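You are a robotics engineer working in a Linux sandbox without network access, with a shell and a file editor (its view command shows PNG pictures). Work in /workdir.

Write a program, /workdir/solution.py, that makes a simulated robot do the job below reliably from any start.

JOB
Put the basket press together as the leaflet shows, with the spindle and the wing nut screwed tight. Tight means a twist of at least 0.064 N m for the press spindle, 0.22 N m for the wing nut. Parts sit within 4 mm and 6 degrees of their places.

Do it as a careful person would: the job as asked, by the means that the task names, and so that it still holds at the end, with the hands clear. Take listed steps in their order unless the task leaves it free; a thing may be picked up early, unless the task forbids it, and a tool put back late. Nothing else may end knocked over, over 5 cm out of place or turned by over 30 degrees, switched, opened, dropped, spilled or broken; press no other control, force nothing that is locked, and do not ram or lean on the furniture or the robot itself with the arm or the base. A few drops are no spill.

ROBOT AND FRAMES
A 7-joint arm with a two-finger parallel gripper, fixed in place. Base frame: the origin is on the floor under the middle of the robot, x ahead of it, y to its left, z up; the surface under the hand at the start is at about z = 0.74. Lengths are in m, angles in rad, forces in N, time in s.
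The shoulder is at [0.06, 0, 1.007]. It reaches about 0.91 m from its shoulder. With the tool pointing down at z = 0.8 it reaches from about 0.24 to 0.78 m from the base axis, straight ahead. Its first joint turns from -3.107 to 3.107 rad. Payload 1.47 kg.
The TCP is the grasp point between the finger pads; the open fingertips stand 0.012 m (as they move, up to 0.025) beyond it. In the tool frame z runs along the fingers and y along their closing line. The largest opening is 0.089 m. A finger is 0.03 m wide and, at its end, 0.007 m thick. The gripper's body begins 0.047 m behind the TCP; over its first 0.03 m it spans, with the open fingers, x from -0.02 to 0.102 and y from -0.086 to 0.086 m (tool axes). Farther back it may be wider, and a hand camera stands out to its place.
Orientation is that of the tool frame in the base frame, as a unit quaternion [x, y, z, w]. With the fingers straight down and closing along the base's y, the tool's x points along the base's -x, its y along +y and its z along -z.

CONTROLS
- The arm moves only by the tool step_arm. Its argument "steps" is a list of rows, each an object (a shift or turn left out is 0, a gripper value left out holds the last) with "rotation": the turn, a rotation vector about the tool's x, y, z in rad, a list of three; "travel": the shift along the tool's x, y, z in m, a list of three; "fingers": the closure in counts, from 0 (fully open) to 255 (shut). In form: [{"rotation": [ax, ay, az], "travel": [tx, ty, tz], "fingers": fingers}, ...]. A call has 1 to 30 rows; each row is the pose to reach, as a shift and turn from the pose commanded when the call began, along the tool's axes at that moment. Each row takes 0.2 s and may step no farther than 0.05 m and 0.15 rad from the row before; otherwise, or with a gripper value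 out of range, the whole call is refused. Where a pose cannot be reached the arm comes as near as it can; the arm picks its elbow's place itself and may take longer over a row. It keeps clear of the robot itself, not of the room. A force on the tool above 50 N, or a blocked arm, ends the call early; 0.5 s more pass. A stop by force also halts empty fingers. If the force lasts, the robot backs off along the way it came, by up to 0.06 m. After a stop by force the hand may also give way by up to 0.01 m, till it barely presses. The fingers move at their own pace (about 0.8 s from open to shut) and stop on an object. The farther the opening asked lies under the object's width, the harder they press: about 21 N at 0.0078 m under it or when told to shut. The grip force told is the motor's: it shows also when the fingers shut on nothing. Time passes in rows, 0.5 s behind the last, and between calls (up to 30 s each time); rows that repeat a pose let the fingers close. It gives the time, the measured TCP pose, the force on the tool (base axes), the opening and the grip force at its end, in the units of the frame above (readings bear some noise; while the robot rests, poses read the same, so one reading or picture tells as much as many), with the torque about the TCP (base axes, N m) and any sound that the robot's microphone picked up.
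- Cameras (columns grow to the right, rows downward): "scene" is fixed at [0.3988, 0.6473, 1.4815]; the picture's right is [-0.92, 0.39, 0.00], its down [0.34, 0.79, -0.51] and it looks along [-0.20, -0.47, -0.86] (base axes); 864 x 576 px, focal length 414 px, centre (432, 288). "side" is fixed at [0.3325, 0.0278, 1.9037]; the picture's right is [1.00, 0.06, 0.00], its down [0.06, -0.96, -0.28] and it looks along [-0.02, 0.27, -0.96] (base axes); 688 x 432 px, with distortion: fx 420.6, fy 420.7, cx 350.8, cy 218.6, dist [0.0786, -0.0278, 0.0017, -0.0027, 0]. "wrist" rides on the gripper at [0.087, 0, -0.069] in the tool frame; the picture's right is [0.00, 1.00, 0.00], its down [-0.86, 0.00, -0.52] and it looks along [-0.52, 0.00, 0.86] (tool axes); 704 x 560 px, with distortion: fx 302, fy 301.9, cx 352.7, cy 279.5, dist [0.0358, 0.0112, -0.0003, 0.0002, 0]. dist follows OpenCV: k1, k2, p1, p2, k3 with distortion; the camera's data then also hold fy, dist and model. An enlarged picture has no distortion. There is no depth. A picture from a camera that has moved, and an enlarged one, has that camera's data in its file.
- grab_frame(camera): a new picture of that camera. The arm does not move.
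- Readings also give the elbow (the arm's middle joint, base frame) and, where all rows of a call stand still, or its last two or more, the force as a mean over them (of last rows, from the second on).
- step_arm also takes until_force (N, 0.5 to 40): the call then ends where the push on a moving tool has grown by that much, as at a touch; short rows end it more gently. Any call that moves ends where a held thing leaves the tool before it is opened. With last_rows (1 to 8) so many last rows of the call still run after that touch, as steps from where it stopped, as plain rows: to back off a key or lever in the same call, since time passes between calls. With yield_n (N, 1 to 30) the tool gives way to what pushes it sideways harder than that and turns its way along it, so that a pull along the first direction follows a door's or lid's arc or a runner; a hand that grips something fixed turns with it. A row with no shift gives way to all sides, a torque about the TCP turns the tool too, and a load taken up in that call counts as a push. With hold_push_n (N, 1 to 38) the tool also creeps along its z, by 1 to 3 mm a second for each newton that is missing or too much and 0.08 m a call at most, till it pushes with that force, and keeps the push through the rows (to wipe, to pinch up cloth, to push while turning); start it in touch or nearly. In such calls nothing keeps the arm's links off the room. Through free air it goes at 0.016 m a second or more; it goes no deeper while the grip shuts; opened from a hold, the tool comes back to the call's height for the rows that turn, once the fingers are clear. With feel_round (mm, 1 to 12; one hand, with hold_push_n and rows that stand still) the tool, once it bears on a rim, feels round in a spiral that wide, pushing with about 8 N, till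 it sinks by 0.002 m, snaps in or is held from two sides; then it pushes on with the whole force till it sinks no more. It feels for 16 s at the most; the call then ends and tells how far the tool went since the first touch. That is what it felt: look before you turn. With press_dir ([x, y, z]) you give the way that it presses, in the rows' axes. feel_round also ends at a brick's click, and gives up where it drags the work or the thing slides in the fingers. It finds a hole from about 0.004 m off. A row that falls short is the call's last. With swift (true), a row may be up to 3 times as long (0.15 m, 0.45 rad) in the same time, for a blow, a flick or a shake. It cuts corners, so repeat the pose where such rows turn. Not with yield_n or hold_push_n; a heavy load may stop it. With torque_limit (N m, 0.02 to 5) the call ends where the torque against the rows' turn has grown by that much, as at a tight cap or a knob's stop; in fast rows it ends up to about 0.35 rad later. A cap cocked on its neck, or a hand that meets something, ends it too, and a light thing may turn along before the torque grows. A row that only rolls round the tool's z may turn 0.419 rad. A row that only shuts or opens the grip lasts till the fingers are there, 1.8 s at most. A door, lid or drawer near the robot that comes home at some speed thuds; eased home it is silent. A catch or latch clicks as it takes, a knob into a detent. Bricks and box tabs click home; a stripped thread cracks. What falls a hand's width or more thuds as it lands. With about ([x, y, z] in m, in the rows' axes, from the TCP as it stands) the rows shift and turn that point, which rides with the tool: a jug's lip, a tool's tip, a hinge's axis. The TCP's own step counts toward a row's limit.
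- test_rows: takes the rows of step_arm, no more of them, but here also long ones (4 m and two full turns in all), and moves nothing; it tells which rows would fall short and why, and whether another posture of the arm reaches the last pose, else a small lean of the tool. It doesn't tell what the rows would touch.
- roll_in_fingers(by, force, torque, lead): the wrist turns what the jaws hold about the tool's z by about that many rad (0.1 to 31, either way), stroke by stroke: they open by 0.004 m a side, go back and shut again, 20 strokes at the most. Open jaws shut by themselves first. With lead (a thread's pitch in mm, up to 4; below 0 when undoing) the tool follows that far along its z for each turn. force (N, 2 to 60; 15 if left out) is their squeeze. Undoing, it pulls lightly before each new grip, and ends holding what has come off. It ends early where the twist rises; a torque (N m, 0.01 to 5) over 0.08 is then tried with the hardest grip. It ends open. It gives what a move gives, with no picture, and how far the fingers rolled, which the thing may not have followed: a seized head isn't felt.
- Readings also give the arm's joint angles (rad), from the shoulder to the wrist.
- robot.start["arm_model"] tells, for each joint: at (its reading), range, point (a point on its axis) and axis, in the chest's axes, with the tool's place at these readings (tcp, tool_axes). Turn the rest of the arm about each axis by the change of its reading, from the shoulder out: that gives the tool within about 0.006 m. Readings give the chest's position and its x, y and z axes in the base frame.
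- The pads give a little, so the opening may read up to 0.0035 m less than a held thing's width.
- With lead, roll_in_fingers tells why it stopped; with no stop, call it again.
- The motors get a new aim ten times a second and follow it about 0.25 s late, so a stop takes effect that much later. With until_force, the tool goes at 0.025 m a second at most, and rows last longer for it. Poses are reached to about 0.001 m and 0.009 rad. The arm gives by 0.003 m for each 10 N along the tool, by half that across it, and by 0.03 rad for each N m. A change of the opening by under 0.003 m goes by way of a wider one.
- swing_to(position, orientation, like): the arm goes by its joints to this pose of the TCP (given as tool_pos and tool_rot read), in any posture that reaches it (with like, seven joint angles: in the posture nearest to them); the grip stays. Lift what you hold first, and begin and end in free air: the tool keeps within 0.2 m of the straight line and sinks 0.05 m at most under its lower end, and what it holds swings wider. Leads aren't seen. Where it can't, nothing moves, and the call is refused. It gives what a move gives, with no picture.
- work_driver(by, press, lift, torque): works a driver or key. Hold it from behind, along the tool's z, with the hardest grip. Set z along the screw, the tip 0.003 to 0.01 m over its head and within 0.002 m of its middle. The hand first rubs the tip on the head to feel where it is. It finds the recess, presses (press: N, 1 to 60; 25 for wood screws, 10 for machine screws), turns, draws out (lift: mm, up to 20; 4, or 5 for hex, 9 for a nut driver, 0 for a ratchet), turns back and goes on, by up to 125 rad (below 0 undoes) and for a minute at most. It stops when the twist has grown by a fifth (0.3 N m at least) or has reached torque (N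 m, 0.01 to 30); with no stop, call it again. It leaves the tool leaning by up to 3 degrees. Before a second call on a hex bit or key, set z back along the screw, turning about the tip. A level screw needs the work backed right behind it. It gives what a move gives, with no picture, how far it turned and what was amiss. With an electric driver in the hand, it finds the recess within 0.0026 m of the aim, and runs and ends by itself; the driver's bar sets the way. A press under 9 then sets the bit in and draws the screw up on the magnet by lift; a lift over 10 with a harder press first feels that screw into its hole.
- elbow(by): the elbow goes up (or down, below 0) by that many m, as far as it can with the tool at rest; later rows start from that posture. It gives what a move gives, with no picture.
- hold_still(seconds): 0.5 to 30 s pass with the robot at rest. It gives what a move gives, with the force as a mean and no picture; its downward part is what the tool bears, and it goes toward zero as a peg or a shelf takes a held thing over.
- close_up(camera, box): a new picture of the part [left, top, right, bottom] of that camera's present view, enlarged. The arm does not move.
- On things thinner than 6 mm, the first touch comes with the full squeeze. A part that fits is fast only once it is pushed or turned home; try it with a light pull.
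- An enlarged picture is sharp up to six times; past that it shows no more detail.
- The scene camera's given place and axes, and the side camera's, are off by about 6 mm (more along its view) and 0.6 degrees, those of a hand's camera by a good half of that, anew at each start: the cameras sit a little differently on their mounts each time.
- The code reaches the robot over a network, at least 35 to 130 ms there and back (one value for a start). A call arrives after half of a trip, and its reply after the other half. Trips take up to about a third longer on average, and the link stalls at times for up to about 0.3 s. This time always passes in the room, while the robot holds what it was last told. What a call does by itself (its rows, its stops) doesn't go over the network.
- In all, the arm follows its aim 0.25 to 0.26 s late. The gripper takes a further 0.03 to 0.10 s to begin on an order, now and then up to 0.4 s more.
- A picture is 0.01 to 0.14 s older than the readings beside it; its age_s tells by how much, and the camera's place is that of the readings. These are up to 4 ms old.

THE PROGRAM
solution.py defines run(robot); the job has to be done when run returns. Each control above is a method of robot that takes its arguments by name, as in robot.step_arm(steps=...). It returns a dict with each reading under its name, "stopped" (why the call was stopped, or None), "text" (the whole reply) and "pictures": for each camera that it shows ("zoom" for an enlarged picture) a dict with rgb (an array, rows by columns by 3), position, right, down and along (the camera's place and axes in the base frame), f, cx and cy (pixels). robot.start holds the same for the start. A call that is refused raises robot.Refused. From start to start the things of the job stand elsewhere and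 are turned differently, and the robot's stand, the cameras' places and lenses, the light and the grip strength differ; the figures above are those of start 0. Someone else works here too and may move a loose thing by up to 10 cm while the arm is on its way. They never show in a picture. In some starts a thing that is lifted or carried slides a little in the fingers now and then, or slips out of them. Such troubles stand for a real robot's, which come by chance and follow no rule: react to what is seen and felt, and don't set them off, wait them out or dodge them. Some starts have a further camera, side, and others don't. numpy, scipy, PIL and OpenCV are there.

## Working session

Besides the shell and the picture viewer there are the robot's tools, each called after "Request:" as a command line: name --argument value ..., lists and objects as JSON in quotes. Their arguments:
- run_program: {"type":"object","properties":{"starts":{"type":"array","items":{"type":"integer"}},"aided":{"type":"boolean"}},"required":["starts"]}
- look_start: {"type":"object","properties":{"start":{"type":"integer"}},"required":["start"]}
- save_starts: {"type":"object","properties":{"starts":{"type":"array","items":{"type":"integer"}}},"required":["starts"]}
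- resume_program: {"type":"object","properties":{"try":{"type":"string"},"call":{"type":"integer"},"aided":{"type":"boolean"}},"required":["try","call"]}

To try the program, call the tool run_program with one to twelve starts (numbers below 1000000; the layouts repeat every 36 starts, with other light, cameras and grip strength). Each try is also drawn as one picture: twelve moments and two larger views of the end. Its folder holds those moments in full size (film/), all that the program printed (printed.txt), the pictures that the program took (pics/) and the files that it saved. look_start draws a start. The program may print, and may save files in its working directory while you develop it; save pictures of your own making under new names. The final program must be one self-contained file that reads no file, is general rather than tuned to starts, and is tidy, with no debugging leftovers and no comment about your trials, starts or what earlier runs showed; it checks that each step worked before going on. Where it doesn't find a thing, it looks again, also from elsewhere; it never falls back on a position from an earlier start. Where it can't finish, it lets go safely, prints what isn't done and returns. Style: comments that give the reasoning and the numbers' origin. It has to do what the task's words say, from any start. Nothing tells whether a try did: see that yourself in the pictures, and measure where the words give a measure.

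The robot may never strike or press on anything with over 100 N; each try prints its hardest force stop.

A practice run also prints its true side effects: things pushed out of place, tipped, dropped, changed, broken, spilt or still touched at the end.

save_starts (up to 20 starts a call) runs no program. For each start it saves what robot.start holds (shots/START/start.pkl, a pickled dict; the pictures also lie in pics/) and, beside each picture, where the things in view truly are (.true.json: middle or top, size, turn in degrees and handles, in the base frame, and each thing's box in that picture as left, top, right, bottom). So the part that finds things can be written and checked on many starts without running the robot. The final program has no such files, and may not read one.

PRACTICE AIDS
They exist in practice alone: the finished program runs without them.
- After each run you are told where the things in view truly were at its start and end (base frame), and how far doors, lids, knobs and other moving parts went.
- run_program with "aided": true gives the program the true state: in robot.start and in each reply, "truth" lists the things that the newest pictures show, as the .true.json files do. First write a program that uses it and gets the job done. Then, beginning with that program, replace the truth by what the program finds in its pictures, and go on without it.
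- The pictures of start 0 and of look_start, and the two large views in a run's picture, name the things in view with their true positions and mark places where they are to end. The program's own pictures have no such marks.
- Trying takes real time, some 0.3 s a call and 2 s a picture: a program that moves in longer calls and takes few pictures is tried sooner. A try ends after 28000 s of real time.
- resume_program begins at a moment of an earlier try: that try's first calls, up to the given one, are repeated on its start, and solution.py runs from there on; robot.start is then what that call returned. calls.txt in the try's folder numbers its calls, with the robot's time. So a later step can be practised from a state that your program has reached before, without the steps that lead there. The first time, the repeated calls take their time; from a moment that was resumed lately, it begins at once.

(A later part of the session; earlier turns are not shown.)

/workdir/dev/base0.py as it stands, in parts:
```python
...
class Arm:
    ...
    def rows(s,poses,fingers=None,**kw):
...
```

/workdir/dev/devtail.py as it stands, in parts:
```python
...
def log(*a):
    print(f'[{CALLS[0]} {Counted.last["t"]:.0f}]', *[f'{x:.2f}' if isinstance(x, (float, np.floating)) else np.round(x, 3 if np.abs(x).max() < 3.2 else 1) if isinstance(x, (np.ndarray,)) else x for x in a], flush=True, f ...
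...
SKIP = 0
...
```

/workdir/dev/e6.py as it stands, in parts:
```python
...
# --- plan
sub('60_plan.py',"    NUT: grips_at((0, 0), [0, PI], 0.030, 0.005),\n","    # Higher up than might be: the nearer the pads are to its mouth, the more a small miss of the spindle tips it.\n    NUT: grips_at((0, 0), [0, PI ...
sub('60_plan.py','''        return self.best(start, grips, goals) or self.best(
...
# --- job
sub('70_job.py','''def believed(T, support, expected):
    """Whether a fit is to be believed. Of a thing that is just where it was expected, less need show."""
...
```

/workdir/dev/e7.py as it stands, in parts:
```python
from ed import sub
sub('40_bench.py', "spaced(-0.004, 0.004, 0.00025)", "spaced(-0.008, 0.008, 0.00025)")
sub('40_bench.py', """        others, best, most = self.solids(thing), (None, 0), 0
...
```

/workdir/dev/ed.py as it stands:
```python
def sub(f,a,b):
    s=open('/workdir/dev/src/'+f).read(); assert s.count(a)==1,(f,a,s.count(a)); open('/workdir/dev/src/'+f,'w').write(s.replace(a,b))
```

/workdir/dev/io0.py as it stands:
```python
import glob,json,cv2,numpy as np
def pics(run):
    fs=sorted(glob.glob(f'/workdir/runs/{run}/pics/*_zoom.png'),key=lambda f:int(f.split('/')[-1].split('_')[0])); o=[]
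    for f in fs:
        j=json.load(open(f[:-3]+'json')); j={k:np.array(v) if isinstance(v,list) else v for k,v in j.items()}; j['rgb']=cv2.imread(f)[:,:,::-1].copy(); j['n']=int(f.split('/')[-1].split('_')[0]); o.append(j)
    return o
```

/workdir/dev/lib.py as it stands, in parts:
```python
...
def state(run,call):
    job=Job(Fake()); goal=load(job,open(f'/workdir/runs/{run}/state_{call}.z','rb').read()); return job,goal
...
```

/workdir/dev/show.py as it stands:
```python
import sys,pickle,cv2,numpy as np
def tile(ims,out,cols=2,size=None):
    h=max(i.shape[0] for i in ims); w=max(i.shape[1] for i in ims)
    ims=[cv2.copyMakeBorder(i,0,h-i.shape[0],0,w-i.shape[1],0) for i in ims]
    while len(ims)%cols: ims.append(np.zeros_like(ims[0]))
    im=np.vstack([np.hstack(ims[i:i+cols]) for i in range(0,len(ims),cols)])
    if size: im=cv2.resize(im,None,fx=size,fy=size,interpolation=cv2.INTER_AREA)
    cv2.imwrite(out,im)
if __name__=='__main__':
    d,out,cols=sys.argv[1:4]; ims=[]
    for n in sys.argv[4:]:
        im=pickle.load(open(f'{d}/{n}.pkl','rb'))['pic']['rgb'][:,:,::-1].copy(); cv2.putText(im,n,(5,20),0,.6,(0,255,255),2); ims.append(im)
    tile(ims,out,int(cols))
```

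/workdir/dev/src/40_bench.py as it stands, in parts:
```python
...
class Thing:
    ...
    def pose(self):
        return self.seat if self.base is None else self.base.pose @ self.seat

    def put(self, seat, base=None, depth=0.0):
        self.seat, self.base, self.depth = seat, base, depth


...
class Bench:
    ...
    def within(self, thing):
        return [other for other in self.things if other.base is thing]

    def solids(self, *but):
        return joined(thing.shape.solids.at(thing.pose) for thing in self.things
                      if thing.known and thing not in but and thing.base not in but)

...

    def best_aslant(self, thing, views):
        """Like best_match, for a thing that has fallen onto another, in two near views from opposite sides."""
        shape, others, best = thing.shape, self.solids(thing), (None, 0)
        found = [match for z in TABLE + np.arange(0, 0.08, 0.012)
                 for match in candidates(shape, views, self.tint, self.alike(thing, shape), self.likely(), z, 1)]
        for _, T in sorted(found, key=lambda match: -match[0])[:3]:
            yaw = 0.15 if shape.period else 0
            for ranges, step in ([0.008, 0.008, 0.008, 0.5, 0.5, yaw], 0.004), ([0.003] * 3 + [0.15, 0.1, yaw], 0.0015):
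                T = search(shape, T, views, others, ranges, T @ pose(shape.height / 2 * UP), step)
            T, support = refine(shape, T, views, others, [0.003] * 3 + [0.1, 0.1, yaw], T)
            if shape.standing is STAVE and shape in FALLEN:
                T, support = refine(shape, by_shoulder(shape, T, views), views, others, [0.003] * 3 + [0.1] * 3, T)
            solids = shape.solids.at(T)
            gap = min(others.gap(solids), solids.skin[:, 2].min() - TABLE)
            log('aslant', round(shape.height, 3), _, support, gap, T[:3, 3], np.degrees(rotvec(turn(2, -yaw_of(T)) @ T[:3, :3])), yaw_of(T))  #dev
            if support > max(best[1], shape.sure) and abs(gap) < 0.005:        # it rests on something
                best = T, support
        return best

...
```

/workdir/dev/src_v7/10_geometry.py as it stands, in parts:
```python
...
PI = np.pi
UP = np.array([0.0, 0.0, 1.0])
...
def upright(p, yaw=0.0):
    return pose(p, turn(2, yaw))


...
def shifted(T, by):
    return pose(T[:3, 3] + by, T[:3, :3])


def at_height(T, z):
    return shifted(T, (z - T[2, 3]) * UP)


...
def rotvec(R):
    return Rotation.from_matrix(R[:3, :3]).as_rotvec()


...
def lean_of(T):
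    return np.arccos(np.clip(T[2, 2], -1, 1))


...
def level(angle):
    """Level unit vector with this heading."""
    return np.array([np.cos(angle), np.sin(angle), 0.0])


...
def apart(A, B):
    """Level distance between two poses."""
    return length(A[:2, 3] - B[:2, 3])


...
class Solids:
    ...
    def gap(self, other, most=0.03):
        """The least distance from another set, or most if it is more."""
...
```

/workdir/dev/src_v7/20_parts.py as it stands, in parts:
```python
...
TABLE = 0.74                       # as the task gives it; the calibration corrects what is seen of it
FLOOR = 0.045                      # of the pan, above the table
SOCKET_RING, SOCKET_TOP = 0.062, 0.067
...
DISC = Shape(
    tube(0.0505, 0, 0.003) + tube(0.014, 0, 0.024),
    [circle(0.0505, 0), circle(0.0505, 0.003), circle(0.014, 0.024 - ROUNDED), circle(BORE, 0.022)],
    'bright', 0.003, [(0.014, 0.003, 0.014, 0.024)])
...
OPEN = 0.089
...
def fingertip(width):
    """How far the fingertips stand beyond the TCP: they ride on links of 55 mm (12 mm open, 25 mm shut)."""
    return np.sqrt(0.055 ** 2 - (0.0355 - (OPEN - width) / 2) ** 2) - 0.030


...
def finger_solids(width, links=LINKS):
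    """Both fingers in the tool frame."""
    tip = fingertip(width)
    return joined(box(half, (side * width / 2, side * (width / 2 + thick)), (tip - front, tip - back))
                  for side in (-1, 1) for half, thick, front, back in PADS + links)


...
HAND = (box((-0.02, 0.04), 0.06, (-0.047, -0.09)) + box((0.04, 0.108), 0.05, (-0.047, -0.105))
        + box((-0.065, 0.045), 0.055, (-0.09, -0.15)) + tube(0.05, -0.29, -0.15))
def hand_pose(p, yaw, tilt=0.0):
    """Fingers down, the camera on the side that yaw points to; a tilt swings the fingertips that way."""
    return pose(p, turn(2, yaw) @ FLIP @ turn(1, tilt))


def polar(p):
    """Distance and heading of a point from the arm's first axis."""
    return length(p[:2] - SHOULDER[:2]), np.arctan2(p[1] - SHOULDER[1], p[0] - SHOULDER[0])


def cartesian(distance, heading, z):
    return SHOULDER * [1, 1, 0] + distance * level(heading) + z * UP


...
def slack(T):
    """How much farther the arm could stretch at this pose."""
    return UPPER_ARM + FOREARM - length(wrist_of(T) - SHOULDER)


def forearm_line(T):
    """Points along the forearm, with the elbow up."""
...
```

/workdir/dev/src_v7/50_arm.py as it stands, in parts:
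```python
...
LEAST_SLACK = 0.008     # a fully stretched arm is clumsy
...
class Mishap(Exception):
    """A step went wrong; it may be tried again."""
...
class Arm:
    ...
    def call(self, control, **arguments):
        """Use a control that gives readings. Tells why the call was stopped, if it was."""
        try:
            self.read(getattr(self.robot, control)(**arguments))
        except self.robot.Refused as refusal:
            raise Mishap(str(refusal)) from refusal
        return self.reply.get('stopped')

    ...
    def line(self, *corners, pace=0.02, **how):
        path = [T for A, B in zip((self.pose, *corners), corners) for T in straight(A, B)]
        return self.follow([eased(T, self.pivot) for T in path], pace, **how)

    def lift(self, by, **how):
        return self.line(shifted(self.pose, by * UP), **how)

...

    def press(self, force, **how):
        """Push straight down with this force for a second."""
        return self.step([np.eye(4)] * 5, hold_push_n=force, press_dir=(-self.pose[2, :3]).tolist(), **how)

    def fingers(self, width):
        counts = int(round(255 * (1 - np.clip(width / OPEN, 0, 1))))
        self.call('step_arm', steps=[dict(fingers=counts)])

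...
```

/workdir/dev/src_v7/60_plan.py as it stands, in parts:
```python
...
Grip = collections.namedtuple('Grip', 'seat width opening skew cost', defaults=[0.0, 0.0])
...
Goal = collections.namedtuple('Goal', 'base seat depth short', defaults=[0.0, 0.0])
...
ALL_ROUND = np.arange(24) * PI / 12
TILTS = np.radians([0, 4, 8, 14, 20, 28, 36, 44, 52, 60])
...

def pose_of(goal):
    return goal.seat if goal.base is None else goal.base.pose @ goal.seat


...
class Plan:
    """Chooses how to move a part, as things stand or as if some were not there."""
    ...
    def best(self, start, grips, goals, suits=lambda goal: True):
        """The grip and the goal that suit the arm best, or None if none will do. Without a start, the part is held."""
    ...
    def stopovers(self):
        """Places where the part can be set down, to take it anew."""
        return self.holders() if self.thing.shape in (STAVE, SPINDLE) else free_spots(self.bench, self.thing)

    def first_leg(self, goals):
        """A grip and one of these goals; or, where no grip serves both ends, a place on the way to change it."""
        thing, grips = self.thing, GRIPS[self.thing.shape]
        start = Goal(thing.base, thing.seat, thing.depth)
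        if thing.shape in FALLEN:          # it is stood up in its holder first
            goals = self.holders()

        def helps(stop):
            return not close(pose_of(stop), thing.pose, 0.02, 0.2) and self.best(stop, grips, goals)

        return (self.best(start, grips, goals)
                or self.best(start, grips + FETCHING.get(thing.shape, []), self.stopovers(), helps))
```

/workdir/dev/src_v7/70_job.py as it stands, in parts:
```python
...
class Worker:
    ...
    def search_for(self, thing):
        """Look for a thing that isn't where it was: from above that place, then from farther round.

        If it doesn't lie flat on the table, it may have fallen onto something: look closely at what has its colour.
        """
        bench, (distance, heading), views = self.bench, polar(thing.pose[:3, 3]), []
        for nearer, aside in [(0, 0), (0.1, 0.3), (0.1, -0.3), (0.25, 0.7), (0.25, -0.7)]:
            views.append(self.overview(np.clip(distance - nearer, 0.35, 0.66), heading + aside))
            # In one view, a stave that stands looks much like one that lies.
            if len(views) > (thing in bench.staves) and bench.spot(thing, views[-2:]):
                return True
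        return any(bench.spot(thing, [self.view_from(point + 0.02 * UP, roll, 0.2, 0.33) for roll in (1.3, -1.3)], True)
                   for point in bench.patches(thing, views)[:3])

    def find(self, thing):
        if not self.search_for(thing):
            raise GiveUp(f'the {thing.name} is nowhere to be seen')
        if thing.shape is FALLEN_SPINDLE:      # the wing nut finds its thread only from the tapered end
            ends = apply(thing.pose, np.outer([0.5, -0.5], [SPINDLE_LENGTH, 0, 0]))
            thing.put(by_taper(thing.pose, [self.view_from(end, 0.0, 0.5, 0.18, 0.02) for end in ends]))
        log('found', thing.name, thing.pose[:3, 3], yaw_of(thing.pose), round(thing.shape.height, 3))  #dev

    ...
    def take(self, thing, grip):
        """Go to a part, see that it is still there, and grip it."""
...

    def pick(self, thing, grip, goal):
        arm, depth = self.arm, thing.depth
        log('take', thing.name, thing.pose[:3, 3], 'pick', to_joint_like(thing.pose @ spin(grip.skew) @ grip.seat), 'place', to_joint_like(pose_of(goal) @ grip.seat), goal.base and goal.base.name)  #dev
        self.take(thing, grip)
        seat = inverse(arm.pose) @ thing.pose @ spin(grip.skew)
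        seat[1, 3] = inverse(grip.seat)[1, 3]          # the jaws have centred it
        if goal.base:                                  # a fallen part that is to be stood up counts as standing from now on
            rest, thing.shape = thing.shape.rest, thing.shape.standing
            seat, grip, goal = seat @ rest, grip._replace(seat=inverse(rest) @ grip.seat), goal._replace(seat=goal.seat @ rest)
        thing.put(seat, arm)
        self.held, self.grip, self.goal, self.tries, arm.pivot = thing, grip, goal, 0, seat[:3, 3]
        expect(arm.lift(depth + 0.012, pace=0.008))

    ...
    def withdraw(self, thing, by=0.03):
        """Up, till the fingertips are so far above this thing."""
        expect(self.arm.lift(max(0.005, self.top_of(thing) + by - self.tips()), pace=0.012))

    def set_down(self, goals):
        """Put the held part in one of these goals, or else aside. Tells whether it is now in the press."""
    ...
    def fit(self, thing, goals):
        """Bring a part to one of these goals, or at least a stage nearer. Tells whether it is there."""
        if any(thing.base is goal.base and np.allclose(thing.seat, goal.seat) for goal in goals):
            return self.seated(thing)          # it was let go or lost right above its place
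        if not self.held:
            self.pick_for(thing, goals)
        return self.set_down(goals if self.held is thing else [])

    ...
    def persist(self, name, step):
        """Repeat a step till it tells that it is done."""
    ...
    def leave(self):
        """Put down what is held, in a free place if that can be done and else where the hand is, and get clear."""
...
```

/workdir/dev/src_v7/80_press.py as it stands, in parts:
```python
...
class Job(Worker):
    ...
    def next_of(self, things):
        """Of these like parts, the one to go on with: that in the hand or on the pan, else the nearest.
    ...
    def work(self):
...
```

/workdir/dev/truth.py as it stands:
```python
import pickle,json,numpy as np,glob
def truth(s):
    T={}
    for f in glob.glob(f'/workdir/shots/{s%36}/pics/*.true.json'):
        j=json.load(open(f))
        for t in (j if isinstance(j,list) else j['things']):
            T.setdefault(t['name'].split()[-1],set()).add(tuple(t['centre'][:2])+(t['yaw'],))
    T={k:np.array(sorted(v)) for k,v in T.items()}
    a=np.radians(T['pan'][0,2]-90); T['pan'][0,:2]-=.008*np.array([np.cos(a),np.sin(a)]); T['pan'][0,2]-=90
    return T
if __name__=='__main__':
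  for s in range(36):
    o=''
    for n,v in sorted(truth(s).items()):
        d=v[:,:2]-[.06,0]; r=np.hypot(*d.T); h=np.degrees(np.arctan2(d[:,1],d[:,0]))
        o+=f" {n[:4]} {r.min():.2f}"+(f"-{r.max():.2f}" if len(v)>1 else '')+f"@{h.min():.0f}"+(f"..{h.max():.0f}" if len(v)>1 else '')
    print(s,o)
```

```bash
cd /workdir/dev; cat > e8.py <<'E'
from ed import sub
sub('70_job.py', """        bench, (distance, heading), views = self.bench, polar(thing.pose[:3, 3]), []
""", """        bench, (distance, heading), views = self.bench, polar(thing.pose[:3, 3]), []
        if not self.held:
            self.arm.fingers(OPEN)             # shut, they cover the middle of the picture
""")
sub('40_bench.py', """        for _, T in sorted(found, key=lambda match: -match[0])[:3]:
""", """        starts = [T for _, T in sorted(found, key=lambda match: -match[0])[:3]]
        # Colour tells little of the height of a tall thing, so it is also tried on top of what is there.
        for T in starts + [self.on_top(shape, T, others) for T in starts[:2]]:
""")
sub('40_bench.py', """    def best_aslant(self, thing, views):
""", """    def on_top(self, shape, T, others):
        poses = (at_height(T, z) for z in TABLE + np.arange(0, 0.2, 0.003))
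        return next((one for one in poses if others.gap(shape.solids.at(one)) > -0.003), T)

    def best_aslant(self, thing, views):
""")
sub('40_bench.py', "log('aslant', round(shape.height, 3), _, support", "log('aslant', round(shape.height, 3), support")
E
python3 e8.py; cat > x9.py <<'E'

def experiment(job, goal):
    rng = np.random.default_rng(int(abs(job.arm.pose[:3, 3]).sum() * 1e5) + SEED)
    b, arm = job.bench, job.arm
    rest = [b.hoop, b.follower, b.spindle, *b.blocks, b.washer, b.nut]
    victims = [b.staves[k] for k in rng.choice(12, NSTAVES, replace=False)] + [rest[k] for k in rng.choice(7, NREST, replace=False)] + [b.disc] * (rng.random() < PDISC)
    step, travel, armed = arm.step, job.travel, [False]
    def travel2(T):
        armed[0] = job.held in victims and job.goal.base is b.pan
        try: return travel(T)
        finally: armed[0] = False
    def step2(rows, **how):
        if not armed[0]: return step(rows, **how)
        armed[0] = False; thing = job.held; victims.remove(thing)
        k = rng.integers(len(rows)); rows = rows[:k + 5]
        steps = [dict(travel=row[:3, 3].tolist(), rotation=rotvec(row).tolist()) for row in rows]
        steps[k]['fingers'] = int(255 * (1 - (job.grip.width + 0.006) / OPEN))
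        at = arm.pose @ rows[k] @ thing.seat
        arm.call('step_arm', steps=steps)
        arm.lift(0.02); arm.fingers(job.grip.width - 0.012)
        log('DROP', thing.name, k, at[:3, 3], 'from pan', apart(at, b.pan.pose))
        raise Mishap('dropped on purpose')
    arm.step, job.travel = step2, travel2
    steps = job.steps()[:-2]
    for n, (name, fn) in enumerate(steps):
        job.done = n
        if n < SKIP: continue
        if n > 2 and not victims: break
        try:
            job.persist(name, fn); job.fitted = b.within(b.pan)
        except GiveUp as why:
            log('LOST', name, why); print('LOST', name, why)
            if not name.startswith('stave'): return
            st = job.held or next((s for s in b.staves if s.base is None), None) or job.next_of(b.staves)
            job.leave(); job.held = None; arm.pivot = np.zeros(3)
            b.staves.remove(st); st.put(upright((5, 5, TABLE)))
SEED, NSTAVES, NREST, PDISC = 0, 3, 3, 0.3
E
cd ..; python3 dev/build.py dev x=x9.py
```

```text
2083 lines
```

```bash
cd /workdir/dev; cat > t41.py <<'E'
from lib import *
job,_=state('036_start181',39); b=job.bench
d,h=polar(b.disc.pose[:3,3])
goals=[Goal(b.pan, upright(FLOOR * UP, yaw), SOCKET_TOP - FLOOR) for yaw in ALL_ROUND]
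for r in np.arange(0.86,0.9,0.004):
    b.disc.put(upright(cartesian(r,h,TABLE)))
    leg=Plan(b,b.disc).first_leg(goals); print(round(r,3),leg and (np.degrees(PI-lean_of(leg[0].seat)).round(),leg[1].base and 'pan'))
for tilt in np.radians([44,48,52,56,60,62]):
    for r in np.arange(0.95,0.8,-0.002):
        T=hand_pose(cartesian(r,h,TABLE+0.003+0.015*np.sin(tilt)),h,tilt)@pose(-fingertip(0)*UP)
        if slack(T)>LEAST_SLACK: break
    f=finger_solids(0.0).at(T).skin; lo=f[f[:,2].argmin()]
    print(np.degrees(tilt).round(),round(r,3),'corner',polar(lo)[0].round(3),(lo[2]-TABLE).round(4),'hand',(HAND.at(T).skin[:,2].min()-TABLE).round(3),'forearm',(forearm_line(T)[:,2].min()-TABLE).round(3))
E
python3 t41.py
```

```text
0.86 (np.float64(44.0), 'pan')
0.864 (np.float64(44.0), 'pan')
0.868 (np.float64(52.0), 'pan')
0.872 (np.float64(52.0), 'pan')
0.876 (np.float64(52.0), 'pan')
0.88 None
0.884 None
0.888 None
0.892 None
0.896 None
0.9 None
44.0 0.874 corner 0.863 0.003 hand 0.05 forearm 0.156
48.0 0.88 corner 0.87 0.003 hand 0.042 forearm 0.139
52.0 0.884 corner 0.875 0.003 hand 0.034 forearm 0.122
56.0 0.886 corner 0.878 0.003 hand 0.025 forearm 0.104
60.0 0.886 corner 0.879 0.003 hand 0.017 forearm 0.086
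62.0 0.886 corner 0.879 0.003 hand 0.012 forearm 0.076
```

```bash
cd /workdir/dev; cat > e9.py <<'E'
from ed import sub
sub('60_plan.py', """

def pose_of(goal):""", """# No grips, but the lower corner of the shut fingertips on the disc's plate: that reaches 4 cm farther than for its hub.
DRAGGING = [Grip(hand_pose(-0.044 * level(yaw) + 0.005 * UP, yaw, tilt) @ pose((0.015, 0, -fingertip(0))), 0, 0)
            for yaw in ALL_ROUND for tilt in TILTS[-4:]]


def pose_of(goal):""")
sub('60_plan.py', """    def first_leg(self, goals):""", """    def dragging(self, start):
        \"\"\"How to slide the disc in to where the layouts of a table have it at the farthest.\"\"\"
        distance, heading = polar(start.seat[:3, 3])
        seats = [shifted(start.seat, (0.85 - distance) * level(heading + aside)) for aside in (0, 0.4, -0.4)]
        return distance > 0.86 and self.best(start, DRAGGING, [
            Goal(None, seat) for seat in seats if self.kit.gap(DISC.solids.at(seat)) > 0.003])

    def first_leg(self, goals):""".replace('to where the layouts of a table have it at the farthest', 'to where the hand can reach its hub, if it lies farther off'))
sub('60_plan.py', """self.stopovers(), helps))""", """self.stopovers(), helps)
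                or thing.shape is DISC and self.dragging(start))""")
sub('70_job.py', """        self.take(thing, grip)
        seat = inverse""", """        self.take(thing, grip)
        if not grip.width:
            return self.drag(thing, goal)
        seat = inverse""")
sub('70_job.py', """    def pick(self, thing, grip, goal):""", """    def drag(self, thing, goal):
        \"\"\"The pads hold on a part better than the table does, so under a light push it goes with them.\"\"\"
        arm = self.arm
        arm.press(5)
        arm.line(shifted(arm.pose, (goal.seat - thing.pose)[:3, 3]), pace=0.004, **arm.pushing(5))
        log('dragged', arm.reply['stopped'], arm.reply['wrist_force'], arm.pose[:3, 3])  #dev
        self.withdraw(thing)
        self.find(thing)

    def pick(self, thing, grip, goal):""")
sub('50_arm.py', """    def press(self, force, **how):
        \"\"\"Push straight down with this force for a second.\"\"\"
        return self.step([np.eye(4)] * 5, hold_push_n=force, press_dir=(-self.pose[2, :3]).tolist(), **how)
""", """    def pushing(self, force):
        \"\"\"The arguments that make a move push straight down with this force.\"\"\"
        return dict(hold_push_n=force, press_dir=(-self.pose[2, :3]).tolist())

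    def press(self, force, **how):
        \"\"\"Push straight down for a second.\"\"\"
        return self.step([np.eye(4)] * 5, **self.pushing(force), **how)
""")
sub('70_job.py', "        return self.set_down(goals if self.held is thing else [])", "        return self.held and self.set_down(goals if self.held is thing else [])")
E
python3 e9.py; cat > x10.py <<'E'

def experiment(job, goal):
    steps = job.steps
    job.steps = lambda: steps()[:4]
    job.work()
E
sed -i 's/range(0.86,0.9,0.004)/range(0.872,0.94,0.008)/' t41.py; python3 t41.py | head -9; cd ..; python3 dev/build.py dev 036_start181 39 x=x10.py
```

```text
0.872 (np.float64(52.0), 'pan')
0.88 (np.float64(36.0), None)
0.888 (np.float64(36.0), None)
0.896 (np.float64(44.0), None)
0.904 (np.float64(44.0), None)
0.912 (np.float64(52.0), None)
0.92 (np.float64(52.0), None)
0.928 None
0.936 None
2077 lines
```

Request:
resume_program --try "036_start181" --call 39

```text
start 181: the program ran to its end; ended at 136 s after 44 calls; force stops 0; side effects: none; picture: runs/037_start181/film.png
truly, at the start (base frame, m): press pan middle [0.515, -0.298, 0.773], turned -80.0 degrees; oak stave middle [0.354, 0.106, 0.801], turned -95.0 degrees; oak stave middle [0.349, 0.06, 0.801], turned -95.0 degrees; oak stave middle [0.345, 0.014, 0.801], turned -95.0 degrees; oak stave middle [0.341, -0.032, 0.801], turned -95.0 degrees; oak stave middle [0.337, -0.077, 0.801], turned -95.0 degrees; oak stave middle [0.332, -0.123, 0.801], turned -95.0 degrees; oak stave middle [0.417, 0.1, 0.801], turned -95.0 degrees; oak stave middle [0.413, 0.054, 0.801], turned -95.0 degrees; oak stave middle [0.409, 0.008, 0.801], turned -95.0 degrees; oak stave middle [0.405, -0.038, 0.801], turned -95.0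 degrees; oak stave middle [0.4, -0.083, 0.801], turned -95.0 degrees; oak stave middle [0.396, -0.129, 0.801], turned -95.0 degrees; press hoop middle [0.615, -0.053, 0.747], turned 168.0 degrees; drain disc middle [0.546, -0.684, 0.752], turned -83.0 degrees; press follower middle [0.545, -0.536, 0.777], turned -17.0 degrees
truly, at the end (base frame, m): press pan middle [0.515, -0.298, 0.773], turned -80.0 degrees; oak stave middle [0.354, 0.106, 0.801], turned -95.0 degrees; oak stave middle [0.349, 0.06, 0.801], turned -95.0 degrees; oak stave middle [0.345, 0.014, 0.801], turned -95.0 degrees; oak stave middle [0.341, -0.032, 0.801], turned -95.0 degrees; oak stave middle [0.337, -0.077, 0.801], turned -95.0 degrees; oak stave middle [0.332, -0.123, 0.801], turned -95.0 degrees; oak stave middle [0.417, 0.1, 0.801], turned -95.0 degrees; oak stave middle [0.413, 0.054, 0.801], turned -95.0 degrees; oak stave middle [0.409, 0.008, 0.801], turned -95.0 degrees; oak stave middle [0.405, -0.038, 0.801], turned -95.0 degrees; oak stave middle [0.4, -0.083, 0.801], turned -95.0 degrees; oak stave middle [0.396, -0.129, 0.801], turned -95.0 degrees; press hoop middle [0.615, -0.053, 0.747], turned 168.0 degrees; drain disc middle [0.524, -0.297, 0.797], turned -36.0 degrees; press follower middle [0.545, -0.536, 0.777], turned -17.0 degrees
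The press is put together.
```

```bash
cd /workdir; cut -c1-200 runs/037*/log.txt | head -40
```

```text
[39 63] == step the drain disc q [ 1.7 -0.3 -2.5  1.4 -0.2  1.   0.1]
[39 63] take drain disc [ 0.542 -0.756  0.74 ] pick [ 0.847 -1.001  0.773 -0.047 -0.    -0.768 -0.   ] place [ 0.804 -1.023  0.773 -0.024 -0.    -0.768 -0.   ] None
[42 68] track drain disc 0.92 [-0.304  0.501] 0.00
[45 73] gripped 0.00 [0.14  0.008 0.156] [0.4, -0.1, -0.1] 16.10
[47 78] dragged None [2.2, -2.3, 4.7] [ 0.48  -0.687  0.768]
[51 84] found drain disc [ 0.536 -0.749  0.74 ] 0.00 0.02
[51 84] == step the drain disc q [ 1.3 -0.4 -2.1  1.4 -0.5  1.   0.3]
[51 84] take drain disc [ 0.536 -0.749  0.74 ] pick [ 0.842 -1.003  0.773 -0.045 -0.    -0.628 -0.   ] place [ 0.807 -1.021  0.773 -0.027 -0.    -0.628 -0.   ] None
[54 90] track drain disc 0.90 [-0.908  0.891] 0.00
[59 98] gripped 0.00 [-0.124  0.598 -0.076] [-0.4, -0.3, 0.0] 20.40
[61 102] dragged None [2.3, -1.7, 4.5] [ 0.484 -0.689  0.769]
[65 108] found drain disc [ 0.528 -0.741  0.74 ] 0.00 0.02
[65 108] == step the drain disc q [ 1.3 -0.4 -2.   1.4 -0.5  1.   0.3]
[65 108] take drain disc [ 0.528 -0.741  0.74 ] pick [ 0.865 -1.007  0.772 -0.04   0.    -0.908  0.   ] place [ 0.54  -0.576  0.817  0.22   0.    -0.908  0.   ] pan
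[68 113] track drain disc 0.90 [-0.862  0.232] 0.00
[73 121] gripped 27.30 [-0.184  0.322  0.346] [1.0, -0.5, 0.0] 25.30
[74 122] way 0.78 0.84 0.89 0.89 0.89 0.89 0.89 0.90
[76 127] in hand drain disc 0.91 [-2.78   0.351  1.227] [-0.053 -0.273 -0.089] 27.30
[76 127] track pan 0.87 [-0.419  0.135] 0.00
[79 132] lowered True 0.01 [0.687 0.015] [0.7, 0.0, 0.7]
[82 135] track pan 0.93 [ 0.32  -0.176] 0.00
[82 135] measure drain disc 0.92 [ 0.937 -0.158 -0.972] [-0.04  -0.131 -0.   ]
```

```bash
cd /workdir/dev; sed -i 's/arm.press(5)/arm.press(12)/; s/\*\*arm.pushing(5))/**arm.pushing(12))/' src/70_job.py; cd ..; python3 dev/build.py dev 036_start181 39 x=x10.py
```

```text
2077 lines
```

Request:
resume_program --try "036_start181" --call 39

```text
start 181: the program ran to its end; ended at 121 s after 43 calls; force stops 0; side effects: none; picture: runs/038_start181/film.png
truly, at the start (base frame, m): press pan middle [0.515, -0.298, 0.773], turned -80.0 degrees; oak stave middle [0.354, 0.106, 0.801], turned -95.0 degrees; oak stave middle [0.349, 0.06, 0.801], turned -95.0 degrees; oak stave middle [0.345, 0.014, 0.801], turned -95.0 degrees; oak stave middle [0.341, -0.032, 0.801], turned -95.0 degrees; oak stave middle [0.337, -0.077, 0.801], turned -95.0 degrees; oak stave middle [0.332, -0.123, 0.801], turned -95.0 degrees; oak stave middle [0.417, 0.1, 0.801], turned -95.0 degrees; oak stave middle [0.413, 0.054, 0.801], turned -95.0 degrees; oak stave middle [0.409, 0.008, 0.801], turned -95.0 degrees; oak stave middle [0.405, -0.038, 0.801], turned -95.0 degrees; oak stave middle [0.4, -0.083, 0.801], turned -95.0 degrees; oak stave middle [0.396, -0.129, 0.801], turned -95.0 degrees; press hoop middle [0.615, -0.053, 0.747], turned 168.0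 degrees; drain disc middle [0.546, -0.684, 0.752], turned -83.0 degrees; press follower middle [0.545, -0.536, 0.777], turned -17.0 degrees
truly, at the end (base frame, m): press pan middle [0.515, -0.298, 0.773], turned -80.0 degrees; oak stave middle [0.354, 0.106, 0.801], turned -95.0 degrees; oak stave middle [0.349, 0.06, 0.801], turned -95.0 degrees; oak stave middle [0.345, 0.014, 0.801], turned -95.0 degrees; oak stave middle [0.341, -0.032, 0.801], turned -95.0 degrees; oak stave middle [0.337, -0.077, 0.801], turned -95.0 degrees; oak stave middle [0.332, -0.123, 0.801], turned -95.0 degrees; oak stave middle [0.417, 0.1, 0.801], turned -95.0 degrees; oak stave middle [0.413, 0.054, 0.801], turned -95.0 degrees; oak stave middle [0.409, 0.008, 0.801], turned -95.0 degrees; oak stave middle [0.405, -0.038, 0.801], turned -95.0 degrees; oak stave middle [0.4, -0.083, 0.801], turned -95.0 degrees; oak stave middle [0.396, -0.129, 0.801], turned -95.0 degrees; press hoop middle [0.615, -0.053, 0.747], turned 168.0 degrees; drain disc middle [0.524, -0.298, 0.797], turned -50.0 degrees; press follower middle [0.545, -0.536, 0.777], turned -17.0 degrees
the drain disc: the arm fell short
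the drain disc: the drain disc has moved
The press is put together.
```

```bash
cd /workdir; cut -c1-200 runs/038*/log.txt | head -40
```

```text
[39 63] == step the drain disc q [ 1.7 -0.3 -2.5  1.4 -0.2  1.   0.1]
[39 63] take drain disc [ 0.542 -0.756  0.74 ] pick [ 0.847 -1.001  0.773 -0.047 -0.    -0.768 -0.   ] place [ 0.804 -1.023  0.773 -0.024 -0.    -0.768 -0.   ] None
[42 68] track drain disc 0.92 [-0.286  0.503] 0.00
[47 75] gripped 0.00 [ 0.021 -0.4   -0.345] [0.3, 0.1, -0.6] 15.60
[49 80] dragged None [4.0, -3.2, 11.8] [ 0.483 -0.69   0.771]
[50 81] MISHAP the drain disc the arm fell short 0.00 [ 0.48  -0.687  0.806] [-0.1, -0.4, -0.5]
[50 81] == mishap q [ 1.8 -1.1 -2.7  1.2 -1.1  0.2  0.8]
[54 84] == step the drain disc q [ 1.8 -1.1 -2.7  1.2 -1.1  0.3  0.7]
[54 84] take drain disc [ 0.542 -0.756  0.74 ] pick [ 0.846 -1.001  0.773 -0.047 -0.    -0.768 -0.   ] place [ 0.804 -1.023  0.773 -0.024 -0.    -0.768 -0.   ] None
[57 86] track drain disc 0.05 [-6.9  1.9] 0.00
[60 91] found drain disc [ 0.514 -0.731  0.74 ] 0.00 0.02
[60 91] MISHAP the drain disc the drain disc has moved 88.90 [ 0.417 -0.555  1.139] [0.4, -0.4, -0.1]
[60 91] == mishap q [ 1.3 -0.4 -2.1  1.4 -0.5  1.   0.3]
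[63 94] == step the drain disc q [ 1.4 -0.4 -2.1  1.3 -0.5  1.1  0.3]
[63 94] take drain disc [ 0.514 -0.731  0.74 ] pick [ 0.851 -1.015  0.773 -0.032 -0.    -0.768 -0.   ] place [ 0.541 -0.571  0.818 -0.047  0.    -0.768  0.   ] pan
[66 98] track drain disc 0.93 [-0.076  0.587] 0.00
[71 106] gripped 26.80 [-0.24   0.798  0.392] [0.0, -0.2, 0.5] 25.10
[72 107] way 0.79 0.85 0.90 0.90 0.90 0.90 0.90 0.90
[74 111] in hand drain disc 0.89 [ 0.088  0.314 -0.165] [-0.012 -0.219 -0.025] 26.80
[74 111] track pan 0.90 [-0.224  0.21 ] 0.00
[79 119] lowered True -0.68 [ 0.528 -0.413] [0.1, -0.3, -0.7]
[82 121] track pan 0.92 [-0.286 -0.124] -0.00
[82 121] measure drain disc 0.94 [ 0.713 -0.838 -1.185] [-0.06  -0.188  0.   ]
```

```bash
cd /workdir/dev; python3 - <<'E'
from ed import sub
sub('70_job.py', """arm.reply['wrist_force'], arm.pose[:3, 3])  #dev
        self.withdraw(thing)""", """arm.reply['wrist_force'], arm.pose[:3, 3])  #dev
        thing.put(goal.seat)
        self.withdraw(thing)""")
sub('70_job.py', "The pads hold on a part better than the table does, so under a light push it goes with them.", "The fingertips hold on a part a little better than the table does, so under a firm push it goes with them.")
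E
cd ..; python3 dev/build.py dev x=x9.py
```

```text
2110 lines
```

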